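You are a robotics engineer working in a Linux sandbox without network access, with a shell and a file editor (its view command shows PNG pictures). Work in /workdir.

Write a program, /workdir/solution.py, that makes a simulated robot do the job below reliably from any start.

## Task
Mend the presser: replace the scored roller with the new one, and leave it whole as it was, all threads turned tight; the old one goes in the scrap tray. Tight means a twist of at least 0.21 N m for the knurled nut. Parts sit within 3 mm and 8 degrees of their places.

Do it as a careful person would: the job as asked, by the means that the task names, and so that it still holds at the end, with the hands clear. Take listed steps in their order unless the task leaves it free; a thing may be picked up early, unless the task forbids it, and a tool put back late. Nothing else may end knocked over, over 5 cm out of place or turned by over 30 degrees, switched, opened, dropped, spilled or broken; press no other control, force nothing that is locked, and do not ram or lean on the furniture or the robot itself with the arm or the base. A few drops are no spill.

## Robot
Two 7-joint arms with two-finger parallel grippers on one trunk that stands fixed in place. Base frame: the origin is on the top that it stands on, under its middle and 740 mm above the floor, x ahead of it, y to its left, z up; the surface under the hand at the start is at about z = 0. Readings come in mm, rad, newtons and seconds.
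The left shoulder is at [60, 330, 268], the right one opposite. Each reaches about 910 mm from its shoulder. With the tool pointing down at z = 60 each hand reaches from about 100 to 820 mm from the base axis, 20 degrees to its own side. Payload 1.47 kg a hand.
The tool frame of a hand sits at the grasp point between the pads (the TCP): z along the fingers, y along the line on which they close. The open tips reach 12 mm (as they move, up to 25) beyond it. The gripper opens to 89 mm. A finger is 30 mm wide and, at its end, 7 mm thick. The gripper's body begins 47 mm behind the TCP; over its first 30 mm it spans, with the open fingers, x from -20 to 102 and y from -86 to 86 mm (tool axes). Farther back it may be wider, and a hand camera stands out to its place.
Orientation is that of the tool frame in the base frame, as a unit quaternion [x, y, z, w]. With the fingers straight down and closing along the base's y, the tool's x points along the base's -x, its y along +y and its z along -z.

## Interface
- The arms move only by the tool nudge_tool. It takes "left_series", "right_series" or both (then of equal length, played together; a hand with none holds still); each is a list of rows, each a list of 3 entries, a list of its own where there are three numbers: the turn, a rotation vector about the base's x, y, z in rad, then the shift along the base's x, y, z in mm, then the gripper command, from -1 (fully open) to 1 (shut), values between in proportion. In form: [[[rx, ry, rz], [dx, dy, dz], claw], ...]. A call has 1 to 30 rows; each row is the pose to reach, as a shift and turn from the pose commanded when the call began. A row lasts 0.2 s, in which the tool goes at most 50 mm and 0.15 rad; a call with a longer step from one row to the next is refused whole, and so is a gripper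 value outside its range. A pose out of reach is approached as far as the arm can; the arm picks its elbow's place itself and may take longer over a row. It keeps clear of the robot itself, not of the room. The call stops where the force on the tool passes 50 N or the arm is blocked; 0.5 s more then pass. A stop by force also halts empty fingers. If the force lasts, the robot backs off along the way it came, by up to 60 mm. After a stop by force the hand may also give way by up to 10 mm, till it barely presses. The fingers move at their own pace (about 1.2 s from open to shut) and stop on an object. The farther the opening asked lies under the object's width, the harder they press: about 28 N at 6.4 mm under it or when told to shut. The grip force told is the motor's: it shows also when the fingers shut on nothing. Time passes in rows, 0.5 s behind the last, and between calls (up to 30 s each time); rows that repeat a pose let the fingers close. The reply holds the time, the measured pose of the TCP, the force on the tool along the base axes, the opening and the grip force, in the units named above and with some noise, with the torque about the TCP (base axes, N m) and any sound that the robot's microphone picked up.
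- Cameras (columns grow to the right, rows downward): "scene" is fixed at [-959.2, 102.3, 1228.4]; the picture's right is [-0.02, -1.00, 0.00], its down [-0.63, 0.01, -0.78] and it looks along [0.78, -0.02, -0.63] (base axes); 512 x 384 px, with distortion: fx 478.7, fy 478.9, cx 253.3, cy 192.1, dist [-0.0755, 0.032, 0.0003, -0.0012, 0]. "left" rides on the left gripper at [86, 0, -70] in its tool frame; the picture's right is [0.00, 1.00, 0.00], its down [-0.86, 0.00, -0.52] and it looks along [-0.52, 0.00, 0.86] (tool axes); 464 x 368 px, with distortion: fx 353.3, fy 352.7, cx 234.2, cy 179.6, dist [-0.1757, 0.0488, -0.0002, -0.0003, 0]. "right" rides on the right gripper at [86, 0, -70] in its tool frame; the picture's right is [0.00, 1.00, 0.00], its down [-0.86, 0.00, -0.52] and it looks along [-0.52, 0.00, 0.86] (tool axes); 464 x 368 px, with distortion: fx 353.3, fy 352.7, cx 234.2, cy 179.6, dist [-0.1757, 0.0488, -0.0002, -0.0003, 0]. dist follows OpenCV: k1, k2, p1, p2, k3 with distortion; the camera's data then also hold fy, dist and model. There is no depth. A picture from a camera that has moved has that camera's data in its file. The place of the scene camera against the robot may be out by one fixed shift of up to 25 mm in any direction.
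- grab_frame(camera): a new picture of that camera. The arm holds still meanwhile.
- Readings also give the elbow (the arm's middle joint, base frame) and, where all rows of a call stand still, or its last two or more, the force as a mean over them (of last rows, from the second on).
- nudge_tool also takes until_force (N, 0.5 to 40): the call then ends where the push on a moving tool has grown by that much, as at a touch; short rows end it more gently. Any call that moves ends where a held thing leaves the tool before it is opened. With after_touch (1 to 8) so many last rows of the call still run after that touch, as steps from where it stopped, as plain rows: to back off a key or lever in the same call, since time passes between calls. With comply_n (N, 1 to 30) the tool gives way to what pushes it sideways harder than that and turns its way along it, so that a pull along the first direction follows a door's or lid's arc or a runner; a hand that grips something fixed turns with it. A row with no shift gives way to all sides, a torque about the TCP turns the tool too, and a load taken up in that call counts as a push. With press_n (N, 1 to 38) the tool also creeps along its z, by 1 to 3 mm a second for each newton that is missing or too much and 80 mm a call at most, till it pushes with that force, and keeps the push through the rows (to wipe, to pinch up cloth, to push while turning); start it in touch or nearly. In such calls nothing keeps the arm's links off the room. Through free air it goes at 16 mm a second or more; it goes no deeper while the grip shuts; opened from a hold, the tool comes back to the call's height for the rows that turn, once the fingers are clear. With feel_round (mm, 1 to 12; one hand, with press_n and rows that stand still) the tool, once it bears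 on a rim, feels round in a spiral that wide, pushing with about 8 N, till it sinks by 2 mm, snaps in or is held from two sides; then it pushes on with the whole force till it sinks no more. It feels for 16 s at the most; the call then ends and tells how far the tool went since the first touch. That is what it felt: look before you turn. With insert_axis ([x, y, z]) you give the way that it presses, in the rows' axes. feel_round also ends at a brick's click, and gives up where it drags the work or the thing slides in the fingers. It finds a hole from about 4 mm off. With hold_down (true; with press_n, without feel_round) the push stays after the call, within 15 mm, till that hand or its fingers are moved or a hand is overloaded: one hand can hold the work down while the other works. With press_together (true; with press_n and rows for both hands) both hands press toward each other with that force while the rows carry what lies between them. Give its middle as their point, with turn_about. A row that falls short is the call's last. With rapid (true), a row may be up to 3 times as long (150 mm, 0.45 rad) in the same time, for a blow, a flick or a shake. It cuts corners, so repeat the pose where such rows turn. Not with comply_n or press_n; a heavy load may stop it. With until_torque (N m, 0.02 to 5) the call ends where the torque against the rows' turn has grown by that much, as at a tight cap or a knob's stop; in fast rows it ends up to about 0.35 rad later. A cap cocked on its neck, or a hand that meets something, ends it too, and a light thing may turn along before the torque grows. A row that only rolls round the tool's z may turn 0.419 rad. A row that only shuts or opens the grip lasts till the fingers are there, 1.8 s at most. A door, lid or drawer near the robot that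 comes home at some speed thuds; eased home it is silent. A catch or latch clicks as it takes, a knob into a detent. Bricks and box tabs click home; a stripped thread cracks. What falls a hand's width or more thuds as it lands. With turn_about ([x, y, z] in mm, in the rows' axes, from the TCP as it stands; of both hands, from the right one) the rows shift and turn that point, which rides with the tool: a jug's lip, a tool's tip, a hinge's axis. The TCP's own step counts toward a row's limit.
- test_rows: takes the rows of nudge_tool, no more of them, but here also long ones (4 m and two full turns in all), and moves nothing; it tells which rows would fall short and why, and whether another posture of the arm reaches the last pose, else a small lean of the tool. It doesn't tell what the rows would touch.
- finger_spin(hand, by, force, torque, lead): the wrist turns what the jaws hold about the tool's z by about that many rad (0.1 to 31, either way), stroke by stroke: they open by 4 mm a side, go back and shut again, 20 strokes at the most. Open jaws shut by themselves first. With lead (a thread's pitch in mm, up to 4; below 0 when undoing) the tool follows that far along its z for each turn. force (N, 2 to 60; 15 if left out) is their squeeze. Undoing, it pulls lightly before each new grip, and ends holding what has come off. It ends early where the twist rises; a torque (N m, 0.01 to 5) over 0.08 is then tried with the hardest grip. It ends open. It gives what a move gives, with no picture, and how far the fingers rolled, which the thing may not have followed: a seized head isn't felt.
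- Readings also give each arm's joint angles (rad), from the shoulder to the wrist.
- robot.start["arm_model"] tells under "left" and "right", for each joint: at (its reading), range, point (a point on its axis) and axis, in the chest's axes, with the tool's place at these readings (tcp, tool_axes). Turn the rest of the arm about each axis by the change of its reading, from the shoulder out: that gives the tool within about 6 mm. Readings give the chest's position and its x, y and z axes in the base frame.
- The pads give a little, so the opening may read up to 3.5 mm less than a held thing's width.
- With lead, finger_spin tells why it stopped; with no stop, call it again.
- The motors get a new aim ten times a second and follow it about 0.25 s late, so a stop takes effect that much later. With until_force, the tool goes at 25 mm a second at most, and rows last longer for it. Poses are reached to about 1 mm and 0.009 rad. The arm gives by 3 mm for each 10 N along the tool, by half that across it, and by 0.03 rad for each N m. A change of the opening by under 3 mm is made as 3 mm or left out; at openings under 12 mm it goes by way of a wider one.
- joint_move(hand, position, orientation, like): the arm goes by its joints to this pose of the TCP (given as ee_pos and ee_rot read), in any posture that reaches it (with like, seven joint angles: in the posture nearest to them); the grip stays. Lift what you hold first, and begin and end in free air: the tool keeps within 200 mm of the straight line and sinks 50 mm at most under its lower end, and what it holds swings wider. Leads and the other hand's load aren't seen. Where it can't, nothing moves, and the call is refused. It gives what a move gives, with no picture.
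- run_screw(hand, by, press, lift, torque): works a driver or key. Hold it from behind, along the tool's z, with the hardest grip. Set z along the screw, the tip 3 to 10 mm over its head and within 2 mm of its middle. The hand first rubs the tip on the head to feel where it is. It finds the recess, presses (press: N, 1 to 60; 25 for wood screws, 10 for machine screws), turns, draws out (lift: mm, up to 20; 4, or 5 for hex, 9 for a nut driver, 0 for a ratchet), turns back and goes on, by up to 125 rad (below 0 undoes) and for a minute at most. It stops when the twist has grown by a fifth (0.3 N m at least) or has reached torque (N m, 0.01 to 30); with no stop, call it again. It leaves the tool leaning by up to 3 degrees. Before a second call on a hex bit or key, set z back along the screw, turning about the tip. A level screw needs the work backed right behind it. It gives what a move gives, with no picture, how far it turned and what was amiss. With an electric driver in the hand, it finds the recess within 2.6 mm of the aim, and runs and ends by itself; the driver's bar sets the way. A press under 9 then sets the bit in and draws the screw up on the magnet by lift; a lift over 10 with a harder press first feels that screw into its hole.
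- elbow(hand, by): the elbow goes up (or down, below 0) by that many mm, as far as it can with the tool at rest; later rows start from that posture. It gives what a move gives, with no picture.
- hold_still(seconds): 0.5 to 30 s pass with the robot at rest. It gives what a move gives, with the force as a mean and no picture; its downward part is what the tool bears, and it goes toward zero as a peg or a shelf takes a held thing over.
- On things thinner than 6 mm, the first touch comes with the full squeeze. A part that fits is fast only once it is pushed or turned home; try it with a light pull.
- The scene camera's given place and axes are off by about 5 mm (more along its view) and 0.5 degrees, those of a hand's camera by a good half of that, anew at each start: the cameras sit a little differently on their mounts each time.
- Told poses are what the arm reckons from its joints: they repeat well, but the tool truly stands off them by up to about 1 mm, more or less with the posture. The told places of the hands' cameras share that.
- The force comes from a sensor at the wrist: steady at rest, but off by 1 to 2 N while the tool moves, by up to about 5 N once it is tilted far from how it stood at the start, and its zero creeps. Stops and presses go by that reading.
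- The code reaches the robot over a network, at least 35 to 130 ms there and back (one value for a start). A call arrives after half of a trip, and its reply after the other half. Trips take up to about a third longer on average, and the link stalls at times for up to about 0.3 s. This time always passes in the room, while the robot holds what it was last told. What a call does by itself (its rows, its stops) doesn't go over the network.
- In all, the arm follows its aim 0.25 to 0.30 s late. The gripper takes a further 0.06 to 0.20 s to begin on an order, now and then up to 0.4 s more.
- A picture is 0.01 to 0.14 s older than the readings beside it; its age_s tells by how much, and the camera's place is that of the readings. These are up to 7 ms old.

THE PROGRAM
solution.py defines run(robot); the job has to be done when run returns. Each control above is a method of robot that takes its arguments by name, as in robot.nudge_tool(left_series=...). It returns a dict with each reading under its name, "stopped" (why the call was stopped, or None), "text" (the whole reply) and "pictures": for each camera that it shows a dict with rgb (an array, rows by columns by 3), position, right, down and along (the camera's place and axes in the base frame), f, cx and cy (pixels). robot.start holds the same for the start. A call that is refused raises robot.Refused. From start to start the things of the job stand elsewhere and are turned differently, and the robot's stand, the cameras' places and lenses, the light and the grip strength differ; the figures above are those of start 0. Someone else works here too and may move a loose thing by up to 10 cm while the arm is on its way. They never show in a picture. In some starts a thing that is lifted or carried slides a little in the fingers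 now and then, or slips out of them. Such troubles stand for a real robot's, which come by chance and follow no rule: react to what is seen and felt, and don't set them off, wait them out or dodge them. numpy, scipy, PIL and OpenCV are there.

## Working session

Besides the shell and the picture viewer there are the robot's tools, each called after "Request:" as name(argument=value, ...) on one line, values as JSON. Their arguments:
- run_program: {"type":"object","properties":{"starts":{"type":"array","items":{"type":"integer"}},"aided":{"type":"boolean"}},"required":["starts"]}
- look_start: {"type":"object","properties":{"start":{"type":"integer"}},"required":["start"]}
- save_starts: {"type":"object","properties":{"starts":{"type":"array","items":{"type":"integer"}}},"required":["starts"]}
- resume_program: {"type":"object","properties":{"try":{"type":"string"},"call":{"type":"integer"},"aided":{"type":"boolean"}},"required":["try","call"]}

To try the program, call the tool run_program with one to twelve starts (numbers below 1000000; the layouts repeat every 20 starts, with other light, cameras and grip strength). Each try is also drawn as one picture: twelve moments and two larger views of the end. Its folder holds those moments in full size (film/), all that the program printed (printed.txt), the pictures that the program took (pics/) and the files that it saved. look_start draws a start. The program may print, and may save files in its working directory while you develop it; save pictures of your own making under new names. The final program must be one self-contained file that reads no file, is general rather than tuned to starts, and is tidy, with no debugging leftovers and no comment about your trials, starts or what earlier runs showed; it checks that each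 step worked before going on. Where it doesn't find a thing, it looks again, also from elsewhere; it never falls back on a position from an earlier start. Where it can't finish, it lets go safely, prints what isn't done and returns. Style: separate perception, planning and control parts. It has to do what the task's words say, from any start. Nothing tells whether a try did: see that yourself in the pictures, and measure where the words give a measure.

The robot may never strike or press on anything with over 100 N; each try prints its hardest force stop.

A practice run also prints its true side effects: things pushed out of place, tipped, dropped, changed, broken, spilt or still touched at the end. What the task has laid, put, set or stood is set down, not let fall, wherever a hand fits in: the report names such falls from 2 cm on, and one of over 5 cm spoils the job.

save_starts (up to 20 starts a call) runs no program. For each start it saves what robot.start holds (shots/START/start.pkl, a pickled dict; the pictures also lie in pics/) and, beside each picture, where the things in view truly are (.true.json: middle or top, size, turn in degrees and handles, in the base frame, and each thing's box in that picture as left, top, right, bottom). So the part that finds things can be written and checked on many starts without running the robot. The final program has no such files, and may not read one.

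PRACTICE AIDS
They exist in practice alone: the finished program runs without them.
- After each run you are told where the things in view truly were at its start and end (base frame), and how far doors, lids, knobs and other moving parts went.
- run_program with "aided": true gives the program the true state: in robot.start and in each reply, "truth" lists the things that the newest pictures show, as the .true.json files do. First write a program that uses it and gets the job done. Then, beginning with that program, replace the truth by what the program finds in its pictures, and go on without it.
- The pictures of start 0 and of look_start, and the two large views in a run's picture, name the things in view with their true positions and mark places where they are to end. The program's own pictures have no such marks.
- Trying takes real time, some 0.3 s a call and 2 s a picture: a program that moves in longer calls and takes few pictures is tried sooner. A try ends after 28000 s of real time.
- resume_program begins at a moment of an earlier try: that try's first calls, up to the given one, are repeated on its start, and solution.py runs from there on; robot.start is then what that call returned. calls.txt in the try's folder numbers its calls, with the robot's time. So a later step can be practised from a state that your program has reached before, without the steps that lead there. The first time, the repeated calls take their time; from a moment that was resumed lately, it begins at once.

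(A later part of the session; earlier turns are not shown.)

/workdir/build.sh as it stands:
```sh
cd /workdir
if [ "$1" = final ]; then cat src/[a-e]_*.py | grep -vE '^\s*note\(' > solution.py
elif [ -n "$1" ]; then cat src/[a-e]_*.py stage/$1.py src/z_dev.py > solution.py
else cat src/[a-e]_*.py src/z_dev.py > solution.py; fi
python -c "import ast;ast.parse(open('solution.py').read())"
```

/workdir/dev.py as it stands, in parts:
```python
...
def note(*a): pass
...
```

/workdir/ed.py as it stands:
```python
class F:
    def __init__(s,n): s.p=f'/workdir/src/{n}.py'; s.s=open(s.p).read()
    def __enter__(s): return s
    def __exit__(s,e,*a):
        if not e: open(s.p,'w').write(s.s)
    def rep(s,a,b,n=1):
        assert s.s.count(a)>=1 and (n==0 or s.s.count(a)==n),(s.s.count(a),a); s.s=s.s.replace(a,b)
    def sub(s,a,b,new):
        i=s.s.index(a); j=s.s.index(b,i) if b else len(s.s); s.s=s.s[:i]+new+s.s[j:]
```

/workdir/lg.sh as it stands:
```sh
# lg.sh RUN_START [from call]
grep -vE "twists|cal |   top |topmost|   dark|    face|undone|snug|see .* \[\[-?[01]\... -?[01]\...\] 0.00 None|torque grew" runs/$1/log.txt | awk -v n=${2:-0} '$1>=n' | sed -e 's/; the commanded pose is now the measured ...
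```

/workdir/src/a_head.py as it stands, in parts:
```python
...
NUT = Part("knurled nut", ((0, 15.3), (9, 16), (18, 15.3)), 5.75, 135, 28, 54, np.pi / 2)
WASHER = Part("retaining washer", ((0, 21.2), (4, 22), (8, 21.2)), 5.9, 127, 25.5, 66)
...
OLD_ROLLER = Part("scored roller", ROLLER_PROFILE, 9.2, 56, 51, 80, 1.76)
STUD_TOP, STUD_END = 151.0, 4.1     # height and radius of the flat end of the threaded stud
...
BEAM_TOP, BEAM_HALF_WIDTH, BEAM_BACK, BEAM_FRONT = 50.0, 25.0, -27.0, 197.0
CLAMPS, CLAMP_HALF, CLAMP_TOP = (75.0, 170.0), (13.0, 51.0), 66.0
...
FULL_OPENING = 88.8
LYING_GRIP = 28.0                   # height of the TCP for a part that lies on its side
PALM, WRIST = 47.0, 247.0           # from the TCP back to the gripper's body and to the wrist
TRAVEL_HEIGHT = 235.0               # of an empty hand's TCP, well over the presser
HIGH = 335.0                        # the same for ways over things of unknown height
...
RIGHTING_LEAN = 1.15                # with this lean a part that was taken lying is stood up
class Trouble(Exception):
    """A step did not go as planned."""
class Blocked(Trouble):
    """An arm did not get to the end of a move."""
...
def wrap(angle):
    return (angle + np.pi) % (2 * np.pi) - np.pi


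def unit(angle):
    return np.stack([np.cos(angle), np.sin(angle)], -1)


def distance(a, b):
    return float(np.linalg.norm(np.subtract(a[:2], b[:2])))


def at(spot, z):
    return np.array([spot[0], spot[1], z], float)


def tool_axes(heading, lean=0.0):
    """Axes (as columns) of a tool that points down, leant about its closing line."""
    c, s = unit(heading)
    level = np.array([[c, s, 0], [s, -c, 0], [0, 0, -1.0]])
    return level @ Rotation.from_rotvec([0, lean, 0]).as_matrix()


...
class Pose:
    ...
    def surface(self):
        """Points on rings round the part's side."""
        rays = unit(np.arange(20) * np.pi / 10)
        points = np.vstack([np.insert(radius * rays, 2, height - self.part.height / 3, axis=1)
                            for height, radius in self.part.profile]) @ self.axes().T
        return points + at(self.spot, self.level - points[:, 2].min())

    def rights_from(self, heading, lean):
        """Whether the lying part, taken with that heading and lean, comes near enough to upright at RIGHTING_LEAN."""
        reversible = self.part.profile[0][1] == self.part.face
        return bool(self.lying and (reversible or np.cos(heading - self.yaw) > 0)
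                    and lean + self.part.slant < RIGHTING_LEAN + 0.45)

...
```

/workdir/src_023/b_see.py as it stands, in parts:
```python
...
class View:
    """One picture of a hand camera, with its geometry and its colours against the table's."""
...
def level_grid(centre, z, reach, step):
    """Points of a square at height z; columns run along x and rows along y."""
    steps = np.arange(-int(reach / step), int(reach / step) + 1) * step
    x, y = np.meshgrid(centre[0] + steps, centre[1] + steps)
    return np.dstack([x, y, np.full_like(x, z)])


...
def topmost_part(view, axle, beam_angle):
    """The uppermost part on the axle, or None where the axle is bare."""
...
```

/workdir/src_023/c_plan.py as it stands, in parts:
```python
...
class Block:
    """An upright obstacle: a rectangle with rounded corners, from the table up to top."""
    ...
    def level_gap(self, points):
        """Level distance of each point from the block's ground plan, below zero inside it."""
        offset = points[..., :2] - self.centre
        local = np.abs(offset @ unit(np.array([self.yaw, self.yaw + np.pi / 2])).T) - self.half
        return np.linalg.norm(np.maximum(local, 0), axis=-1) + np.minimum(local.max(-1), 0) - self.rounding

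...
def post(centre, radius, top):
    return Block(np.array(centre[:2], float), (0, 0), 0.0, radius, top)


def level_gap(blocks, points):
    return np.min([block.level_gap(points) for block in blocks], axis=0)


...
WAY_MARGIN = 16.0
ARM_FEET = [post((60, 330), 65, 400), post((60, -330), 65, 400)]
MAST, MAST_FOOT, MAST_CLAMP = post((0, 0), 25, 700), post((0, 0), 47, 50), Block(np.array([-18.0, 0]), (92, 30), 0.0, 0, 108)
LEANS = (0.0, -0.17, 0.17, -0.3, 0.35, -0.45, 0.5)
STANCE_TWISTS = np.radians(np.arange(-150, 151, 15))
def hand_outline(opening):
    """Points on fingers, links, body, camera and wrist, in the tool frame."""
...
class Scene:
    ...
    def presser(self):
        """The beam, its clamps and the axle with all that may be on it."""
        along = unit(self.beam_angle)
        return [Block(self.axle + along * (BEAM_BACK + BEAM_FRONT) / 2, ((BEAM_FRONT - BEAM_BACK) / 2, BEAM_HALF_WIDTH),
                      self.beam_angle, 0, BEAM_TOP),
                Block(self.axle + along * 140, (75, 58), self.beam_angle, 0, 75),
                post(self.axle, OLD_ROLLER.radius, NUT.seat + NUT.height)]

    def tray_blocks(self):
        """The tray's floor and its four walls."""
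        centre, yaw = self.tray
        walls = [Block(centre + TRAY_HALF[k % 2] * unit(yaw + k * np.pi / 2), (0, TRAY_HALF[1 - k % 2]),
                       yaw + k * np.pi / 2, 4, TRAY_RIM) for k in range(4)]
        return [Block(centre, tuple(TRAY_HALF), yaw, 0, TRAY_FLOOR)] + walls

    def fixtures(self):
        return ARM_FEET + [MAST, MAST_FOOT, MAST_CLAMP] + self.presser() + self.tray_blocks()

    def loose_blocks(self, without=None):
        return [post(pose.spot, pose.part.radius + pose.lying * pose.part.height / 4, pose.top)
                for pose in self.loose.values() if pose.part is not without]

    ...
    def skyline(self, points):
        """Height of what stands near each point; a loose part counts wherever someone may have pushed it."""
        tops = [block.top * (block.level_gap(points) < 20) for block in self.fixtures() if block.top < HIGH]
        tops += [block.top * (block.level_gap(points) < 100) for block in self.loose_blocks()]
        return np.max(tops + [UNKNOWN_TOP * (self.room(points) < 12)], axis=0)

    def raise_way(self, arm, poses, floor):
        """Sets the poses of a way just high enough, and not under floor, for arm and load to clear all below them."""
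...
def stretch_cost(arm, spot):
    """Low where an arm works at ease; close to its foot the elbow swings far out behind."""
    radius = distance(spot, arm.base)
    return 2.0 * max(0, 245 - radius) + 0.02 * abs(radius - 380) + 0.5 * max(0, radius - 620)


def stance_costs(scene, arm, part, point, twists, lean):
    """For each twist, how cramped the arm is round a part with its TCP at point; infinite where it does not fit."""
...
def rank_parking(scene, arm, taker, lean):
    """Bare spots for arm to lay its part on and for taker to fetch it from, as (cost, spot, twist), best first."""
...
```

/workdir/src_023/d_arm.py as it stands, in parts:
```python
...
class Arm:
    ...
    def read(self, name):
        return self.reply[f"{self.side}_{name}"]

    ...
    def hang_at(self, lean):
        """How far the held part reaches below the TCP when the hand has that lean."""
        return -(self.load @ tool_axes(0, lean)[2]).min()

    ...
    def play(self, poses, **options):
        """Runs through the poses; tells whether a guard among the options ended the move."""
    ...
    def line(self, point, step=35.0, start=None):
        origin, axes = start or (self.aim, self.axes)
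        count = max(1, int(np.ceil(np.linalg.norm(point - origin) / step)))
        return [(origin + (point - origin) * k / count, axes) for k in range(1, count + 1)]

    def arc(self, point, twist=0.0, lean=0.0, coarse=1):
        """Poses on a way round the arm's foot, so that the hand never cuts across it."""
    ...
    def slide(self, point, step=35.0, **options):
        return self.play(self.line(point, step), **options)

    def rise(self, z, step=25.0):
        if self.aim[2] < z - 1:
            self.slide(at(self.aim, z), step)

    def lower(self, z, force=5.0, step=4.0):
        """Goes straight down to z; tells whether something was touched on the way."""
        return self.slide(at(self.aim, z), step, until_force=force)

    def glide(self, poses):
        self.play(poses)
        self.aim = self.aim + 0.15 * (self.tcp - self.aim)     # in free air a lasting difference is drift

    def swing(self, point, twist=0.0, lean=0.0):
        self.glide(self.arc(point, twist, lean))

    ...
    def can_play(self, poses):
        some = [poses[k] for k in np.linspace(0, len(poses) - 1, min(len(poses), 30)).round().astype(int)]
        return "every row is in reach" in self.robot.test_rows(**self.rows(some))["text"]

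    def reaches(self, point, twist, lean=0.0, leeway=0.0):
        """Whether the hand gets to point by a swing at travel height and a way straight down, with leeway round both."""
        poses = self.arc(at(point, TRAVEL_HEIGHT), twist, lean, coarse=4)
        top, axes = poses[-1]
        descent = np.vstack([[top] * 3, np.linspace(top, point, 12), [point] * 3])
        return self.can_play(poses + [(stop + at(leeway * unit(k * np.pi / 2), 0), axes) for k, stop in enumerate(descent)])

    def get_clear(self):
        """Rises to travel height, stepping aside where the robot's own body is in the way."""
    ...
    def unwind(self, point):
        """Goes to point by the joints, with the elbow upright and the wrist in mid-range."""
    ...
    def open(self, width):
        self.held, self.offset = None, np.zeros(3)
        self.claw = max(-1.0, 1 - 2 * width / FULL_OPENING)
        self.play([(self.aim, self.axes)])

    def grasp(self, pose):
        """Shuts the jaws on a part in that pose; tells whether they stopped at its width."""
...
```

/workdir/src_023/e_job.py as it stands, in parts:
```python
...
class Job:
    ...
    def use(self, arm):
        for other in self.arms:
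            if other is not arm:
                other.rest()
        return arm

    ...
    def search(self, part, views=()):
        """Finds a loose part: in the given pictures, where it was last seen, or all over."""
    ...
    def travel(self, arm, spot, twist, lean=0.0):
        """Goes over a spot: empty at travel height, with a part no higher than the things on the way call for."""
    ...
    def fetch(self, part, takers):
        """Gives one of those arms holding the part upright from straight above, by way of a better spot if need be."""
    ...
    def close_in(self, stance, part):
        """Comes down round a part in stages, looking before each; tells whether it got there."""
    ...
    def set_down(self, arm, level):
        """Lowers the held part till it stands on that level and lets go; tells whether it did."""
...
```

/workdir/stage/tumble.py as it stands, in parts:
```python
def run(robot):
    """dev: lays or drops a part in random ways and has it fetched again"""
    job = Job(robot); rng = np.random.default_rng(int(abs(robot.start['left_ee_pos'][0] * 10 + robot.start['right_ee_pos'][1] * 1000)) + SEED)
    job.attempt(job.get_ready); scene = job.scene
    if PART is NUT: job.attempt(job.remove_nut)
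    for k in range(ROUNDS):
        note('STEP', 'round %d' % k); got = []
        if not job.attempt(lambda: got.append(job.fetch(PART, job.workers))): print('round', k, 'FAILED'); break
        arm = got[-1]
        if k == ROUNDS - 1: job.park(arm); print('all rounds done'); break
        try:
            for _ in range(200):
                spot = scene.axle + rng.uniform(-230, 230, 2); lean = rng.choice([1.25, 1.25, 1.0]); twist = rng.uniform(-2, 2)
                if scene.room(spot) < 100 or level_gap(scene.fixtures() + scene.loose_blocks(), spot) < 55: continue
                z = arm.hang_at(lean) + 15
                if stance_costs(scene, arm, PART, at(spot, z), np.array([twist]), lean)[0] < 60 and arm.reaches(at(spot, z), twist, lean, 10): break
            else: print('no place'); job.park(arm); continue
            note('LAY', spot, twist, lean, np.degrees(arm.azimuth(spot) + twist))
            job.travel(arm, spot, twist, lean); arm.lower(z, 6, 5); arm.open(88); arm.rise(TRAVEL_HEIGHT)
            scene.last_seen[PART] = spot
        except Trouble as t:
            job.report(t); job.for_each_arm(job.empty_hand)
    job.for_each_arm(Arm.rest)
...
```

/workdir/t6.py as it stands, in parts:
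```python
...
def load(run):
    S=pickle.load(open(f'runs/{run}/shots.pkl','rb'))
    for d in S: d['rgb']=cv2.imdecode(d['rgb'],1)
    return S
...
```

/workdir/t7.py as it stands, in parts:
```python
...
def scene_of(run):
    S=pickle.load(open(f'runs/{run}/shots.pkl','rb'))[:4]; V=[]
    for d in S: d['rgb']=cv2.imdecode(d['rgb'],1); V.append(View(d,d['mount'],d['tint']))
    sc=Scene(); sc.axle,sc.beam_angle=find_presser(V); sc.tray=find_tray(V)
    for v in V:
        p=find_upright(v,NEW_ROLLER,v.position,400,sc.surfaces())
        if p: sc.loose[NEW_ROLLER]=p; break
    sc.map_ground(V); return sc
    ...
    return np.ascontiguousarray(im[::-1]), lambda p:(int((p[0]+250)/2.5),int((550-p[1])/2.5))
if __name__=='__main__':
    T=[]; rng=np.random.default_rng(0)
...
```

```bash
cd /workdir && python - <<'E'
from ed import F
with F('a_head') as f:
    f.rep('''@dataclass
class Pose:''','''@dataclass(frozen=True)
class Hold:
    """How the jaws go round a part, against the usual way, and how much that counts against it."""
    cost: float = 0.0
    narrower: float = 0.0
    higher: float = 0.0
    endwise: bool = False


@dataclass
class Pose:''')
    f.sub("    def rights_from(self, heading, lean):",None,'''    def rights_from(self, heading, lean):
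        """Whether the lying part, taken with that heading and lean, comes near enough to upright at RIGHTING_LEAN."""
        if not self.lying or lean + self.part.slant > RIGHTING_LEAN + 0.45:
            return False
        facing, reversible = np.cos(heading - self.yaw), self.part.profile[0][1] == self.part.face
        return bool(facing > 0.7 or reversible and facing < -0.7)

    def holds(self):
        """The holds to choose from: a tall part may also be taken by its upper end or, lying, by both ends."""
        holds = [Hold(), Hold(15, narrower=12)]
        if self.part.height > 60:
            holds.append(Hold(50, self.part.opening - FULL_OPENING, endwise=True) if self.lying else Hold(70, 16, higher=24))
        return holds

    def grip_point(self, hold=Hold(), lean=0.0):
        """Where the TCP goes to take the part; a leant hand needs more room for its fingertips."""
        spot = self.spot + unit(self.yaw) * self.part.height / 6 if hold.endwise else self.spot
        return at(spot, self.level + (LYING_GRIP if self.lying else self.part.grip) + hold.higher + 10 * abs(lean))
''')
with F('c_plan') as f:
    f.sub("def hand_outline(opening):","    wrist = [",'''def hand_outline(opening):
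    """Points on fingertips, links, body, camera and wrist, in the tool frame."""
    half = opening / 2
    layers = [(-15, 15, half - 9, half + 8, 22, 6), (-15, 15, half, half + 28, -12, 7), (-20, 20, 0, half + 42, -30, 15),
              (-20, 102, 0, 45, -PALM, 15), (-42, 115, 0, 50, -77, 20)]
    hand = [(x, side * y, z) for x0, x1, y0, y1, z, step in layers for side in (-1, 1)
            for x in np.linspace(x0, x1, int((x1 - x0) / 15) + 2) for y in np.linspace(y0, y1, int((y1 - y0) / step) + 2)]
''')
    f.rep('''        self.loose = {}  ''','''        self.axle_bare = False
        self.loose = {}  ''')
    f.sub("    def presser(self):","    def tray_blocks",'''    def presser(self):
        """The beam, its clamps and the axle with what is on it."""
        along = unit(self.beam_angle)
        beam = Block(self.axle + along * (BEAM_BACK + BEAM_FRONT) / 2, ((BEAM_FRONT - BEAM_BACK) / 2, BEAM_HALF_WIDTH),
                     self.beam_angle, 0, BEAM_TOP)
        clamps = [Block(self.axle + along * way, CLAMP_HALF, self.beam_angle, 0, CLAMP_TOP) for way in CLAMPS]
        stack = [(10, STUD_TOP)] if self.axle_bare else [(OLD_ROLLER.radius, 105), (WASHER.radius, NUT.seat + NUT.height)]
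        return [beam] + clamps + [post(self.axle, radius, top) for radius, top in stack]

''')
    f.rep('''        beam, _, axle = self.presser()
        floor, solids = self.tray_blocks()[0], ARM_FEET + [MAST_FOOT, beam]
        return [(0.0, lambda points: (level_gap(solids + [floor], points) > 0) & (self.room(points) > 0)),''',
'''        beam, floor, axle = self.presser()[0], self.tray_blocks()[0], post(self.axle, OLD_ROLLER.radius, STUD_TOP)
        solids = ARM_FEET + [MAST_FOOT, beam, floor]
        return [(0.0, lambda points: (level_gap(solids, points) > 0) & (self.room(points) > 0)),''')
    f.rep('''        needed = np.clip(points[:, 2] + (self.skyline(limbs) + WAY_MARGIN - limbs[..., 2]).max(1), floor, HIGH)''',
          '''        needed = np.maximum(np.minimum(points[:, 2] + (self.skyline(limbs) + WAY_MARGIN - limbs[..., 2]).max(1), HIGH), floor)''')
    f.rep("def stance_costs(scene, arm, part, point, twists, lean):","def stance_costs(scene, arm, part, point, twists, lean, opening):")
    f.rep("hand_outline(part.opening))","hand_outline(opening))")
    f.rep("8 * np.maximum(0, 4 - gaps)","15 * np.maximum(0, 3 - gaps)")
    f.rep("(gaps > -5) & (blind_hand < 0.2)","(gaps > -8) & (blind_hand < 0.2)")
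    f.sub("@dataclass(frozen=True)\nclass Stance:","def rank_parking",'''@dataclass(frozen=True)
class Stance:
    """A way to take a part: with which arm, how turned and leant, and by what hold."""
    arm: "Arm"
    twist: float
    lean: float
    hold: Hold

    def point(self, pose):
        return pose.grip_point(self.hold, self.lean)

    def likeness(self, other):
        """From 0 for stances that have nothing in common to 1 for the same."""
        alike = self.arm is other.arm and abs(self.twist - other.twist) < 0.4
        return alike * (2 + (self.lean == other.lean) + (self.hold == other.hold)) / 4


def rank_stances(scene, arms, pose):
    """Ways to take a part in that pose, each with its cost."""
    costs, part = {}, pose.part
    for arm, lean, hold in product(arms, LEANS, pose.holds()):
        point = pose.grip_point(hold, lean)
        azimuth = arm.azimuth(point)
        twists = wrap(pose.yaw - azimuth + (np.arange(2) + hold.endwise / 2) * np.pi) if pose.lying else STANCE_TWISTS
        for twist, cost in zip(twists, stance_costs(scene, arm, part, point, twists, lean, part.opening - hold.narrower)):
            if cost < np.inf:
                manner = 40 * abs(lean + 0.35) - 45 if pose.rights_from(azimuth + twist, lean) else 100 * abs(lean)
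                costs[Stance(arm, twist, lean, hold)] = cost + manner + hold.cost
    return costs


''')
    f.sub("def rank_parking","def longest_run",'''def rank_parking(scene, arm, taker, lean):
    """Bare spots for arm to lay its part on with that lean and for taker to fetch it from, as (cost, spot, twist, lean).

    A part that is laid on its side needs room for the hand that is to stand it up.
    """
    part, spots = arm.held, level_grid(scene.axle, 0, 360, 20.0).reshape(-1, 3)
    room, gaps = scene.room(spots), level_gap(scene.fixtures(), spots)
    cramp = np.maximum(0, 200 - level_gap(ARM_FEET, spots)) + np.maximum(0, 130 - MAST.level_gap(spots))
    ways = np.linspace(at(arm.aim, 0), spots, 12)[2:]
    crossing = (level_gap(scene.fixtures(), ways) < 15).mean(0) + (scene.room(ways) < 60).mean(0)
    length = np.linalg.norm(spots[:, :2] - arm.aim[:2], axis=-1) + np.linalg.norm(spots[:, :2] - scene.axle, axis=-1)
    costs = 0.15 * np.maximum(0, 130 - room) + 0.2 * np.maximum(0, 80 - gaps) + 0.3 * cramp + (0.04 + 0.06 * crossing) * length
    bare = (room > 65) & (gaps > 45) & (level_gap(scene.loose_blocks(part) + ARM_FEET, spots) > part.radius + 35)
    twists, places = np.radians(np.arange(-120, 121, 30)), []
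    for k in sorted(np.flatnonzero(bare), key=lambda k: costs[k]):
        spot = spots[k, :2]
        if len(places) < 40 and stretch_cost(taker, spot) < 10:
            stances = stance_costs(scene, arm, part, at(spot, arm.hang_at(lean)), twists, lean, arm.release_opening)
            stances += 2 * np.abs(twists - arm.twist)
            if arm.load_lies and lean < RIGHTING_LEAN:
                stances += 30 + stance_costs(scene, arm, part, at(spot, LYING_GRIP), wrap(twists + arm.load_yaw), -0.3, part.opening)
            if stances.min() < np.inf:
                places.append((costs[k] + stances.min(), spot, twists[stances.argmin()], lean))
    return places


''')
with F('d_arm') as f:
    f.rep('''        self.load_lies = self.load_rights = False
''','''        self.load_yaw = None            # of a part that was taken lying, against the heading
        self.load_rights = False
''')
    f.rep('''    @property
    def has_slid(self):''','''    @property
    def load_lies(self):
        return self.load_yaw is not None

    @property
    def release_opening(self):
        return min(FULL_OPENING, max(self.held.opening, self.held_width + 18))

    @property
    def has_slid(self):''')
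    f.rep('''raise Trouble(f"the {self.side} arm stopped: {stopped or''','''raise Blocked(f"the {self.side} arm stopped: {stopped or''')
    f.rep('''raise Trouble(f"the {self.side} arm stopped: {self.reply''','''raise Blocked(f"the {self.side} arm stopped: {self.reply''')
    f.rep('''    def get_clear(self):
        """Rises to travel height, stepping aside where the robot's own body is in the way."""
        for _ in range(3):
            try:
                return self.rise(TRAVEL_HEIGHT)
            except Trouble:''','''    def get_clear(self, z=TRAVEL_HEIGHT):
        """Rises to z, stepping aside where the robot's own body is in the way."""
        for _ in range(4):
            try:
                return self.rise(z)
            except Blocked:''')
    f.rep('''                self.rise(HIGH)
                self.swing(at(self.base + 260''','''                self.get_clear(HIGH)
                self.swing(at(self.base + 260''')
    f.rep('''            except Trouble:
                self.unwind(self.rest_point)''','''            except Blocked:
                self.unwind(self.rest_point)''')
    f.sub("    def grasp(self, pose):","            self.offset = np.array([(pose.spot",'''    def grasp(self, pose, hold=Hold()):
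        """Shuts the jaws on a part in that pose; tells whether they stopped at its width."""
        part, self.claw = pose.part, 1.0
        least, most = (part.height - 5, part.height + 9) if hold.endwise else (2 * part.face - 6, 2 * part.radius + 1.5)
        self.play([(self.aim, self.axes)] * 3)
        note("  grasp", part.name, self.read("grip_width")) if hold != Hold() or pose.lying or not least < self.read("grip_width") < most else None
        if least < self.read("grip_width") < most:
            self.held, self.held_width = part, self.read("grip_width")
            self.load = (pose.surface() - self.tcp) @ tool_axes(self.heading, self.lean)
            self.load_yaw = pose.yaw - self.heading if pose.lying else None
            self.load_rights = pose.rights_from(self.heading, self.lean)
''')
with F('e_job') as f:
    f.rep("self.stances_tried = []","self.failures = []              # tries to take a part, as (part, spot, stance)")
    f.rep("self.use(arm).rise(HIGH)","self.use(arm).get_clear(HIGH)")
    f.rep("            arm.rise(HIGH)\n","            arm.get_clear(HIGH)\n")
    f.rep('''            if part in expected:
                return part''','''            if part in expected:
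                self.scene.axle_bare = part is None
                return part''')
    f.sub("    def travel(self, arm, spot","    def fetch(self",'''    def travel(self, arm, spot, twist, lean=0.0):
        """Goes over a spot: empty at travel height, with a part no higher than the things on the way call for."""
        level = [(arm.aim, arm.axes)] + arm.arc(at(spot, arm.aim[2]), twist, lean)
        if arm.held:
            ways = [self.scene.raise_way(arm, level, floor) for floor in (0, TRAVEL_HEIGHT)]
            way = ways[0] if arm.can_play(ways[0]) else ways[1]
            note("way", arm.held.name, arm.aim, spot, [int(p[2]) for p, _ in way])
        else:
            way = self.scene.raise_way(arm, level, np.linspace(max(arm.aim[2], TRAVEL_HEIGHT), TRAVEL_HEIGHT, len(level)))
            way += arm.line(at(spot, TRAVEL_HEIGHT), start=way[-1])
        arm.glide(arm.line(way[0][0]) + way[1:])

    def stance(self, pose, arms, preferred=()):
        """The stance best suited to take a part in that pose among those that can be reached and have not failed."""
        costs = rank_stances(self.scene, arms, pose)
        failed = [stance for part, spot, stance in self.failures if part is pose.part and distance(spot, pose.spot) < 15]
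        for stance in costs:
            costs[stance] += 45 * sum(map(stance.likeness, failed)) - 40 * (stance.arm in preferred)
        for stance, leeway in sorted(product(costs, (16, 3)), key=lambda choice: costs[choice[0]] - 2 * choice[1]):
            self.use(stance.arm).get_clear()
            if stance.arm.reaches(stance.point(pose), stance.twist, stance.lean, leeway):
                note("stance", pose.part.name, stance.arm.side, stance.twist, stance.lean, stance.hold.cost, costs[stance], pose.spot, leeway)
                return stance
        raise Trouble(f"no hand gets to where the {pose.part.name} is needed")

    def pick_up(self, part, takers):
        """Takes a loose part, following it if it has been moved; gives the arm that holds it."""
        loose = self.scene.loose
        for _ in range(6):
            if part not in loose:
                self.search(part)
            pose = loose[part]
            stance = self.stance(pose, self.arms, takers)
            arm = stance.arm
            arm.open(part.opening - stance.hold.narrower)
            self.travel(arm, stance.point(pose), stance.twist, stance.lean)
            arm.lower(min(TRAVEL_HEIGHT, pose.top + 220 + 330 * min(stance.lean, 0)) - 1)
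            if self.close_in(stance, part) and arm.grasp(loose[part], stance.hold):
                del loose[part]
                arm.rise(arm.aim[2] + WAY_MARGIN, 8)
                return arm
            self.failures.append((part, pose.spot, stance))
            if pose.lying:
                loose.pop(part, None)
            arm.open(part.opening - stance.hold.narrower)
            arm.get_clear()
        raise Trouble(f"the {part.name} could not be picked up")

''')
    f.rep('''        top = scene.loose[part].top
        for stage, (z, leeway) in enumerate(((top + 60, 20), (top + 18, 8), (stance.height, 4))):''','''        top = scene.loose[part].top
        for stage, (z, leeway) in enumerate(((top + 60, 20), (top + 18, 8), (0, 4))):''')
    f.rep('''            arm.slide(at(pose.spot, arm.aim[2]))
            if arm.lower(max(z, stance.height), step=5):
                return False''','''            point = stance.point(pose)
            arm.slide(at(point, arm.aim[2]))
            if arm.lower(max(z, point[2]), step=5):
                note("  touched", arm.tcp, point)
                return False''')
    f.rep('''        arm.open(part.opening)
        self.scene.last_seen[part] = spot''','''        arm.open(arm.release_opening)
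        self.scene.last_seen[part] = spot''')
    f.rep('''        arm.rise(level + part.height + 40, 15)
        arm.rise(TRAVEL_HEIGHT)''','''        arm.rise(level + part.height + 40, 15)
        arm.get_clear()''')
    f.sub('''        part, tried = arm.held, []''','''        raise Trouble(f"no place was found''','''        part, tried = arm.held, []
        places = [place for lean in [arm.lean] + [RIGHTING_LEAN] * arm.load_rights
                  for place in rank_parking(self.scene, arm, taker or self.workers[0], lean)]
        for cost, spot, twist, lean in sorted(places, key=lambda place: place[0]):
            if all(distance(spot, other) > 50 for other in tried) and arm.reaches(at(spot, arm.hang_at(lean)), twist, lean, 12):
                note("park", part.name, spot, twist, lean, cost)
                tried.append(spot)
                try:
                    self.travel(arm, spot, twist, lean)
                    if self.set_down(arm, 0):
                        return
                except Blocked:
                    if not arm.held:
                        raise
                    arm.get_clear()
''')
    f.rep("arm.open(arm.held.opening)","arm.open(arm.release_opening)")
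E
sed -i 's/np.array(\[twist\]), lean)\[0\]/np.array([twist]), lean, PART.opening)[0]/; s/arm.open(88); arm.rise(TRAVEL_HEIGHT)/arm.open(88); arm.get_clear()/' stage/tumble.py
cat dev.py; cat > t9.py <<'E'
exec(open('t7.py').read().split("if __name__")[0])
import glob,time
bad=0;n=0
for run in sorted(glob.glob('runs/019_*')+glob.glob('runs/018_*')+glob.glob('runs/020_*')):
    S=pickle.load(open(run+'/shots.pkl','rb')); sc=scene_of(run[5:]); ax=[d['axle'] for d in S if d['axle'] is not None][0]; out=[]
    for d in S:
        if d['fn']=='topmost':
            d['rgb']=cv2.imdecode(d['rgb'],1); p=topmost_part(View(d,d['mount'],d['tint']),d['axle'],sc.beam_angle); out.append(p.name[0] if p else '-')
    print(run[5:],np.round(sc.axle-ax),np.degrees(sc.beam_angle),''.join(out),''.join(l.split('topmost ')[1][0].replace('N','-') for l in open(run+'/log.txt') if 'topmost' in l))
E
python t9.py 2>&1 | grep -v "top \|face"
```

```text
import pickle,glob,json,numpy as np,cv2,time
def note(*a): pass
exec(''.join(open(f'/workdir/src/{n}.py').read() for n in ('a_head','b_see','c_plan')))
def tru(d,name):
    for t in d.get('truth') or []:
        if t['name']==name: return t
018_start40 [-4. -1.] 315.0 krrss-nnrr krrss-nnrr
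018_start41 [2. 0.] 315.0 krrss-nnrr krrss-nnrr
018_start42 [ 2. -0.] 315.0 krrss-nnrr krrss-nnrr
018_start44 [ 6. -5.] 315.0 krrss-nnnrrr krrss-nnnrrr
018_start45 [7. 0.] 315.0 krrss-nnrr krrss-nnrr
018_start46 [-3.  0.] 315.0 krrss-nnrr krrss-nnrr
018_start47 [ 2. -1.] 315.0 krrss---- krrss----
018_start48 [2. 0.] 315.0 krrss-nnrr krrss-nnrr
018_start49 [ 1. -0.] 315.0 krrss---- krrss----
018_start50 [2. 0.] 315.0 krrss---nnnnn krrss---nnnnn
018_start51 [ 1. -1.] 315.0 krrss--nnrr krrss--nnrr
018_start53 [0. 4.] 310.0 krrss-nnrr krrss-nnrr
019_start47 [2. 4.] 315.0 krrss-nn krrss-nn
019_start49 [ 0. -0.] 315.0 krrrss-nnrrr krrrss-nnrrr
019_start50 [2. 0.] 315.0 kkrrsss--nnrr kkrrsss--nnrr
019_start52 [3. 1.] 0.0 krrss-nnrr krrss-nnrr
019_start54 [2. 0.] 315.0 krrrss-nnrr krrrss-nnrr
019_start55 [0. 3.] 315.0 kkrrss---- kkrrss----
019_start56 [2. 5.] 315.0 krrss-nnrr krrss-nnrr
019_start57 [1. 5.] 315.0 krrss-nnrr krrss-nnrr
019_start58 [3. 5.] 315.0 krrss-nnrr krrss-nnrr
019_start59 [ 4. -1.] 0.0 krrss-nnnrr krrss-nnnrr
019_start61 [2. 5.] 315.0 krrss---- krrss----
019_start63 [ 2. -0.] 315.0 krrss---- krrss----
020_start47 [ 2. -1.] 315.0 krrss-nnrr krrss-nnrr
020_start55 [0. 3.] 315.0 krrss--nnnrr krrss--nnnrr
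020_start61 [2. 5.] 315.0 krrrss-nnrr krrrss-nnrr
020_start63 [ 2. -0.] 315.0 k k
```

```bash
cd /workdir && sh build.sh tumble && cat > tl.sh <<'E'
# tl.sh RUN_START [from] : short log of recoveries
sh lg.sh $1 ${2:-0} ${3:-150} | grep -v -E "confirm|see .* \[\[-?[0-2]\.[0-9]+ -?[0-2]\.[0-9]+\]| way | hold |in hand"
E
```

```text
(no output)
```

Request:
run_program(starts=[60,62,73,66], aided=true)

```text
start 60: the program ran to its end; ended at 427 s after 376 calls; force stops 5, the hardest at 90 N; side effects: none; picture: runs/024_start60/film.png
truly, at the start (base frame, mm): roller middle [239.0, -132.0, 35.0], turned 88.0 degrees; retaining washer middle [259.0, 81.0, 131.0], turned -135.0 degrees; knurled nut middle [259.0, 81.0, 144.0], turned -135.0 degrees; scored roller middle [259.0, 81.0, 91.0], turned -135.0 degrees; scrap top [363.0, 221.0, 4.0], turned -151.0 degrees; scrap tray middle [363.0, 221.0, 20.0], turned -151.0 degrees
truly, at the end (base frame, mm): roller middle [483.0, -230.0, 26.0], turned 120.0 degrees; retaining washer middle [259.0, 81.0, 131.0], turned -135.0 degrees; knurled nut middle [259.0, 81.0, 144.0], turned -135.0 degrees; scored roller middle [259.0, 81.0, 91.0], turned -135.0 degrees; scrap top [363.0, 221.0, 4.0], turned -151.0 degrees
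Trouble: the new roller slipped from the hand.
Trouble: the right arm stopped: stopped in row 11 (right hand): the force on the tool passed its limit at 54 N (the readings are from after the stop); the commanded pose is now the measured one.
Trouble: the right arm stopped: stopped in row 5 (right hand): the force on the tool passed its limit at 64 N (the readings are from after the stop); the commanded pose is now the measured one.
Trouble: the right arm stopped: stopped in row 5 (right hand): the force on the tool passed its limit at 75 N (the readings are from after the stop); the commanded pose is now the measured one.
Trouble: the right arm stopped: stopped in row 5 (right hand): the force on the tool passed its limit at 90 N (the readings are from after the stop); the commanded pose is now the measured one.
Trouble: the right arm stopped: stopped in row 5 (right hand): the force on the tool passed its limit at 84 N (the readings are from after the stop); the commanded pose is now the measured one.
round 1 FAILED

start 62: the program ran to its end; ended at 637 s after 425 calls; force stops 5, the hardest at 66 N; side effects: none; picture: runs/024_start62/film.png
truly, at the start (base frame, mm): roller middle [147.0, -152.0, 35.0], turned 127.0 degrees; retaining washer middle [188.0, 10.0, 131.0], turned -135.0 degrees; knurled nut middle [188.0, 10.0, 144.0], turned -135.0 degrees; scored roller middle [188.0, 10.0, 91.0], turned -135.0 degrees; scrap top [214.0, 188.0, 4.0], turned -149.0 degrees; leaflet middle [555.0, 41.0, 133.0], turned -146.0 degrees; scrap tray middle [214.0, 188.0, 20.0], turned -149.0 degrees
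truly, at the end (base frame, mm): roller middle [458.0, -262.0, 26.0], turned 137.0 degrees; retaining washer middle [188.0, 10.0, 131.0], turned -135.0 degrees; knurled nut middle [188.0, 10.0, 144.0], turned -126.0 degrees; scored roller middle [188.0, 10.0, 91.0], turned -135.0 degrees; scrap top [214.0, 188.0, 4.0], turned -149.0 degrees
Trouble: the new roller slipped from the hand.
Trouble: the left arm stopped: stopped in row 27 (left hand): the arm was blocked (forearm on something outside); the commanded pose is now the measured one.
Trouble: the new roller slipped from the hand.
Trouble: the right arm stopped: stopped in row 16 (right hand): the force on the tool passed its limit at 50 N (the readings are from after the stop); the commanded pose is now the measured one.
Trouble: the right arm stopped: stopped in row 4 (right hand): the force on the tool passed its limit at 50 N (the readings are from after the stop); the commanded pose is now the measured one.
Trouble: the right arm stopped: stopped in row 5 (right hand): the force on the tool passed its limit at 66 N (the readings are from after the stop); the commanded pose is now the measured one.
Trouble: the right arm stopped: stopped in row 5 (right hand): the force on the tool passed its limit at 62 N (the readings are from after the stop); the commanded pose is now the measured one.
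Trouble: the right arm stopped: stopped in row 4 (right hand): the force on the tool passed its limit at 50 N (the readings are from after the stop); the commanded pose is now the measured one.
round 3 FAILED

start 73: the program ran to its end; ended at 864 s after 580 calls; force stops 0; side effects: none; picture: runs/024_start73/film.png
truly, at the start (base frame, mm): roller middle [151.0, 34.0, 35.0], turned -78.0 degrees; retaining washer middle [330.0, 151.0, 131.0], turned -135.0 degrees; knurled nut middle [330.0, 151.0, 144.0], turned -135.0 degrees; scored roller middle [330.0, 151.0, 91.0], turned -135.0 degrees; scrap top [433.0, 312.0, 4.0], turned -102.0 degrees; scrap tray middle [433.0, 312.0, 20.0], turned -102.0 degrees
truly, at the end (base frame, mm): roller middle [229.0, 31.0, 35.0], turned 153.0 degrees; retaining washer middle [330.0, 151.0, 131.0], turned -135.0 degrees; knurled nut middle [330.0, 151.0, 144.0], turned -135.0 degrees; scored roller middle [330.0, 151.0, 91.0], turned -135.0 degrees; scrap top [433.0, 312.0, 4.0], turned -102.0 degrees; spindle grease tin middle [193.0, -504.0, 33.0], turned -121.0 degrees
Trouble: the right arm stopped: stopped in row 22 (right hand): the arm was blocked (forearm on something outside); the commanded pose is now the measured one.
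Trouble: the right arm stopped: stopped in row 18 (right hand): the arm was blocked (forearm on something outside); the commanded pose is now the measured one.
Trouble: the new roller was not found.
all rounds done

start 66: the program ran to its end; ended at 1995 s after 1628 calls; force stops 0; side effects: none; picture: runs/024_start66/film.png
truly, at the start (base frame, mm): roller middle [103.0, -132.0, 35.0], turned -146.0 degrees; retaining washer middle [188.0, 10.0, 131.0], turned -135.0 degrees; knurled nut middle [188.0, 10.0, 144.0], turned -135.0 degrees; scored roller middle [188.0, 10.0, 91.0], turned -135.0 degrees; scrap top [323.0, 117.0, 4.0], turned -166.0 degrees; leaflet middle [574.0, 40.0, 133.0], turned -135.0 degrees; scrap tray middle [323.0, 117.0, 20.0], turned -166.0 degrees
truly, at the end (base frame, mm): roller middle [356.0, -230.0, 25.0], turned 91.0 degrees; retaining washer middle [188.0, 10.0, 131.0], turned -135.0 degrees; knurled nut middle [188.0, 10.0, 144.0], turned -135.0 degrees; scored roller middle [188.0, 10.0, 91.0], turned -135.0 degrees; scrap top [323.0, 117.0, 4.0], turned -166.0 degrees
no place
Trouble: the new roller could not be taken from straight above.
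Trouble: the new roller could not be taken from straight above.
Trouble: the new roller could not be taken from straight above.
Trouble: the new roller could not be taken from straight above.
Trouble: the new roller could not be taken from straight above.
Trouble: the new roller could not be taken from straight above.
round 2 FAILED
```

```bash
cd /workdir && sh lg.sh 024_start60 97 230 | grep -v -E "confirm|see .* \[\[-?[0-2]\.[0-9]+ -?[0-2]\.[0-9]+\]" | head -40; echo; sh lg.sh 024_start62 97 230 | grep -v -E "confirm|see .* \[\[-?[0-2]\.[0-9]+ -?[0-2]\.[0-9]+\]" | head -70
```

```text
97 102s STEP round 0
98 102s stance new roller left 0.00 0.00 0.00 -37.71 [242.39 -129.83] 16
103 109s see new roller [[-3.80 -2.11] 0.00 None]
116 127s LAY [260.42 -117.59] -1.26 1.00 -137.99
117 127s way new roller [238.75 -132.60 54.00] [260.42 -117.59] [79 80 81 82 82 82 82 82 82 81 80 78 76 75]
121 136s STEP round 1
126 141s     now roller [289.00 -111.00 26.00] tilt 101 was [239.00 -132.00 35.00]
126 141s search new roller 0.92 [[279.61 -114.26] 0.00 0.38]
127 141s stance new roller left -1.65 0.00 0.00 -28.95 [279.61 -114.26] 16
143 167s   grasp new roller 57.10
145 168s park new roller [238.79 -119.40] 0.52 0.00 56.37
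146 168s way new roller [279.61 -114.26 44.00] [238.79 -119.40] [67 67 67 67 67 67 67 67 67 67 67 67 67 67 67 67 67 67]
150 178s down new roller True -0.30
158 187s     now roller [231.00 -115.00 26.00] tilt 101 was [289.00 -111.00 26.00]
158 187s search new roller 0.94 [[239.66 -121.22] 0.00 2.48]
161 195s stance new roller right 1.62 -0.30 0.00 -76.15 [239.66 -121.22] 16
177 220s   grasp new roller 56.80
179 222s park new roller [158.79 -19.40] 1.05 1.15 17.11
180 222s way new roller [239.66 -121.22 47.00] [158.79 -19.40] [71 71 72 72 72 72 72 71 75 79 79 79 54]
181 227s   > right stopped in row 13 (right hand): the arm was blocked (forearm on something outside) [the right forearm leant on something, up to 49 N] [158.00 -21.10 52.80] 56.80 
183 229s park new roller [138.79 -79.40] 1.57 1.15 18.55
184 229s way new roller [158.00 -21.10 235.00] [138.79 -79.40] [238 239 239 239 204]
187 236s   > right None [the right forearm leant on something, up to 43 N] [140.60 -80.60 42.70] 56.80 
188 237s   > right stopped in row 3 (right hand): the arm was blocked (forearm on something outside) [the right forearm leant on something, up to 59 N] [140.70 -81.20 40.50] 56.80 
189 239s   > right None [the right forearm leant on something, up to 16 N] [141.30 -81.00 234.90] 56.80 
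201 239s park new roller [198.79 -119.40] 2.09 1.15 34.51
202 239s way new roller [140.70 -81.20 235.00] [198.79 -119.40] [235 203 204 204]
205 245s   > right stopped in row 10 (right hand): the arm was blocked (forearm on something outside) [the right forearm leant on something, up to 55 N] [203.10 -120.40 81.90] 56.80 
206 247s   > right None [the right forearm leant on something, up to 10 N] [202.10 -120.70 234.70] 56.80 
217 247s park new roller [498.79 -79.40] 0.00 1.15 45.71
218 247s way new roller [203.10 -120.40 235.00] [498.79 -79.40] [235 219 219 219 219 238 238 238 243 243 243 243 243 244 244 244 244 244 244 245 245]
219 250s   > right stopped in row 2 (right hand): the arm was blocked (forearm on something outside) [the right forearm leant on something, up to 163 N] [203.40 -124.20 228.70] 56.80 
223 251s park new roller [258.79 -159.40] 1.57 -0.30 56.07
224 251s way new roller [203.40 -124.20 235.00] [258.79 -159.40] [235 200 170 166 147 147 132 119 84 67 64 61 57 54]
228 259s down new roller True -0.20
236 270s     now roller [249.00 -153.00 26.00] tilt 101 was [231.00 -115.00 26.00]
236 270s search new roller 0.98 [[257.27 -159.07] 0.00 2.25]
237 270s stance new roller right 1.53 -0.30 0.00 -76.28 [257.27 -159.07] 16
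253 296s   grasp new roller 56.10
255 297s park new roller [158.79 -19.40] 1.05 1.15 18.57

97 106s STEP round 0
101 116s stance new roller left 2.62 0.00 0.00 -19.75 [149.33 -147.11] 16
107 127s see new roller [[-2.42 -5.04] 0.00 None]
122 146s LAY [409.70 236.95] 1.10 1.00 48.38
123 146s way new roller [147.06 -151.93 54.00] [409.70 236.95] [125 160 195 230 265 300 335 335 335 335 335 335 335 322 296 290 290 255 220]
128 163s STEP round 1
133 168s     now roller [398.00 216.00 26.00] tilt 101 was [147.00 -152.00 35.00]
133 168s search new roller 0.94 [[405.04 224.24] 0.00 -2.19]
134 168s stance new roller left -1.89 -0.17 0.00 -65.28 [405.04 224.24] 16
150 196s   grasp new roller 55.80
152 197s park new roller [408.24 189.56] -1.57 1.15 22.60
153 197s way new roller [405.04 224.24 45.70] [408.24 189.56] [70 71 71 71 71 71 71 70 68 66 63 59]
157 206s down new roller True 0.78
161 211s stance new roller left 0.52 0.00 0.00 -38.34 [408.34 189.52] 16
166 219s     now roller [414.00 204.00 35.00] tilt 0 was [398.00 216.00 26.00]
166 219s see new roller [[6.20 14.69] 0.00 None]
179 238s LAY [414.34 218.99] -1.82 1.00 -121.84
180 238s way new roller [414.99 204.39 54.00] [414.34 218.99] [132 167 202 202 202 167 132 97 82 82 82 82 82 81 80 80 78 77 76 74 73]
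184 249s STEP round 2
189 255s     now roller [443.00 272.00 26.00] tilt 101 was [414.00 204.00 35.00]
189 255s search new roller 0.93 [[438.56 262.84] 0.00 1.01]
190 255s stance new roller left 1.19 -0.30 0.00 -78.69 [438.56 262.84] 16
206 282s   grasp new roller 56.40
208 283s park new roller [408.24 189.56] -1.57 1.15 29.25
209 283s way new roller [438.56 262.84 47.00] [408.24 189.56] [70 70 70 71 72 72 72 72 72 72 72 72 72 71 71 70 69 68 67 65 64 62 61 59 56 54 52]
210 289s   ! width 56.40 -> 24.80 new roller [420.10 213.50 68.80]
210 289s   > left stopped in row 19 (left hand): the held thing left the tool [] [420.10 213.50 68.80] 24.80 
210 289s TROUBLE the new roller slipped from the hand
219 302s     now roller [463.00 163.00 26.00] tilt 101 was [443.00 272.00 26.00]
219 302s search new roller 0.97 [[454.67 159.48] 0.00 0.25]
220 302s stance new roller left 0.66 -0.30 0.00 -44.30 [454.67 159.48] 16
236 330s   grasp new roller 57.50
238 331s park new roller [408.24 189.56] -1.57 1.15 27.22
239 331s way new roller [454.67 159.48 47.00] [408.24 189.56] [288 288 287 286 285 266 246 243 238 231 227 218 208 173 138 103 68 63 60 58 55 52]
243 342s down new roller True 3.22
247 347s stance new roller left 0.52 0.00 0.00 -38.34 [408.16 189.56] 16
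252 355s     now roller [412.00 199.00 35.00] tilt 0 was [463.00 163.00 26.00]
252 355s see new roller [[4.63 8.93] 0.00 None]
267 375s LAY [291.81 -212.61] 0.38 1.00 -45.34
268 375s way new roller [413.37 198.58 54.00] [291.81 -212.61] [243 265 300 335 335 335 335 335 335 335 335 335 335 335 335 300 265 230]
270 387s   > left stopped in row 27 (left hand): the arm was blocked (forearm on something outside) [the left forearm leant on something, up to 46 N] [290.40 -215.10 112.70] 56.10 
270 387s TROUBLE the left arm stopped: stopped in row 27 (left hand): the arm was blocked (forearm on something outside)
271 390s   > hold_still right None [the left forearm leant on something, up to 8 N] [235.20 -400.00 449.60] 88.70 
272 390s park new roller [388.24 -250.44] 0.52 1.01 29.98
273 390s way new roller [290.40 -215.10 112.70] [388.24 -250.44] [112 86 86 82 82]
274 392s   > left stopped in row 2 (left hand): the arm was blocked (forearm on something outside) [the left forearm leant on something, up to 47 N] [303.70 -211.80 119.90] 56.10 
275 393s   > left None [the left forearm leant on something, up to 6 N] [304.10 -211.50 235.00] 56.10 
276 393s park new roller [448.24 -230.44] 0.52 1.01 34.95
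277 393s way new roller [303.70 -211.80 235.00] [448.24 -230.44] [235 226 261 296 296 296]
281 406s down new roller True 0.79
285 413s STEP round 3
289 422s stance new roller right 2.36 0.00 0.00 -12.52 [448.26 -230.39] 16
294 430s     now roller [418.00 -215.00 26.00] tilt 101 was [412.00 199.00 35.00]
294 430s see new roller None
300 439s     now leaflet [608.00 -410.00 133.00] tilt 0 was [555.00 41.00 133.00]
300 439s search new roller 0.93 [[429.68 -219.95] 0.00 2.69]
301 439s stance new roller right 2.40 -0.17 0.00 -41.30 [429.68 -219.95] 16
306 450s     now leaflet [555.00 41.00 133.00] tilt 0 was [608.00 -410.00 133.00]
317 467s   grasp new roller 55.80
319 468s park new roller [408.24 -230.44] 0.00 -0.17 100.13
320 468s way new roller [429.68 -219.95 45.70] [408.24 -230.44] [269 269 269 269 269 266 266 266 266 266 266 266 266 266 266 266 266 266 266 266]
323 481s down new roller True 18.40
331 490s     now roller [420.00 -228.00 26.00] tilt 101 was [418.00 -215.00 26.00]
331 490s     now leaflet [608.00 -410.00 133.00] tilt 0 was [555.00 41.00 133.00]
331 490s search new roller 0.97 [[413.08 -231.90] 0.00 0.29]
332 490s stance new roller right 0.02 -0.30 0.00 -59.18 [413.08 -231.90] 16
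337 500s     now leaflet [555.00 41.00 133.00] tilt 0 was [608.00 -410.00 133.00]
348 516s   grasp new roller 56.10
350 517s park new roller [368.24 -210.44] -0.52 -0.30 94.50
351 517s way new roller [413.08 -231.90 47.00] [368.24 -210.44] [281 281 281 256 256]
```

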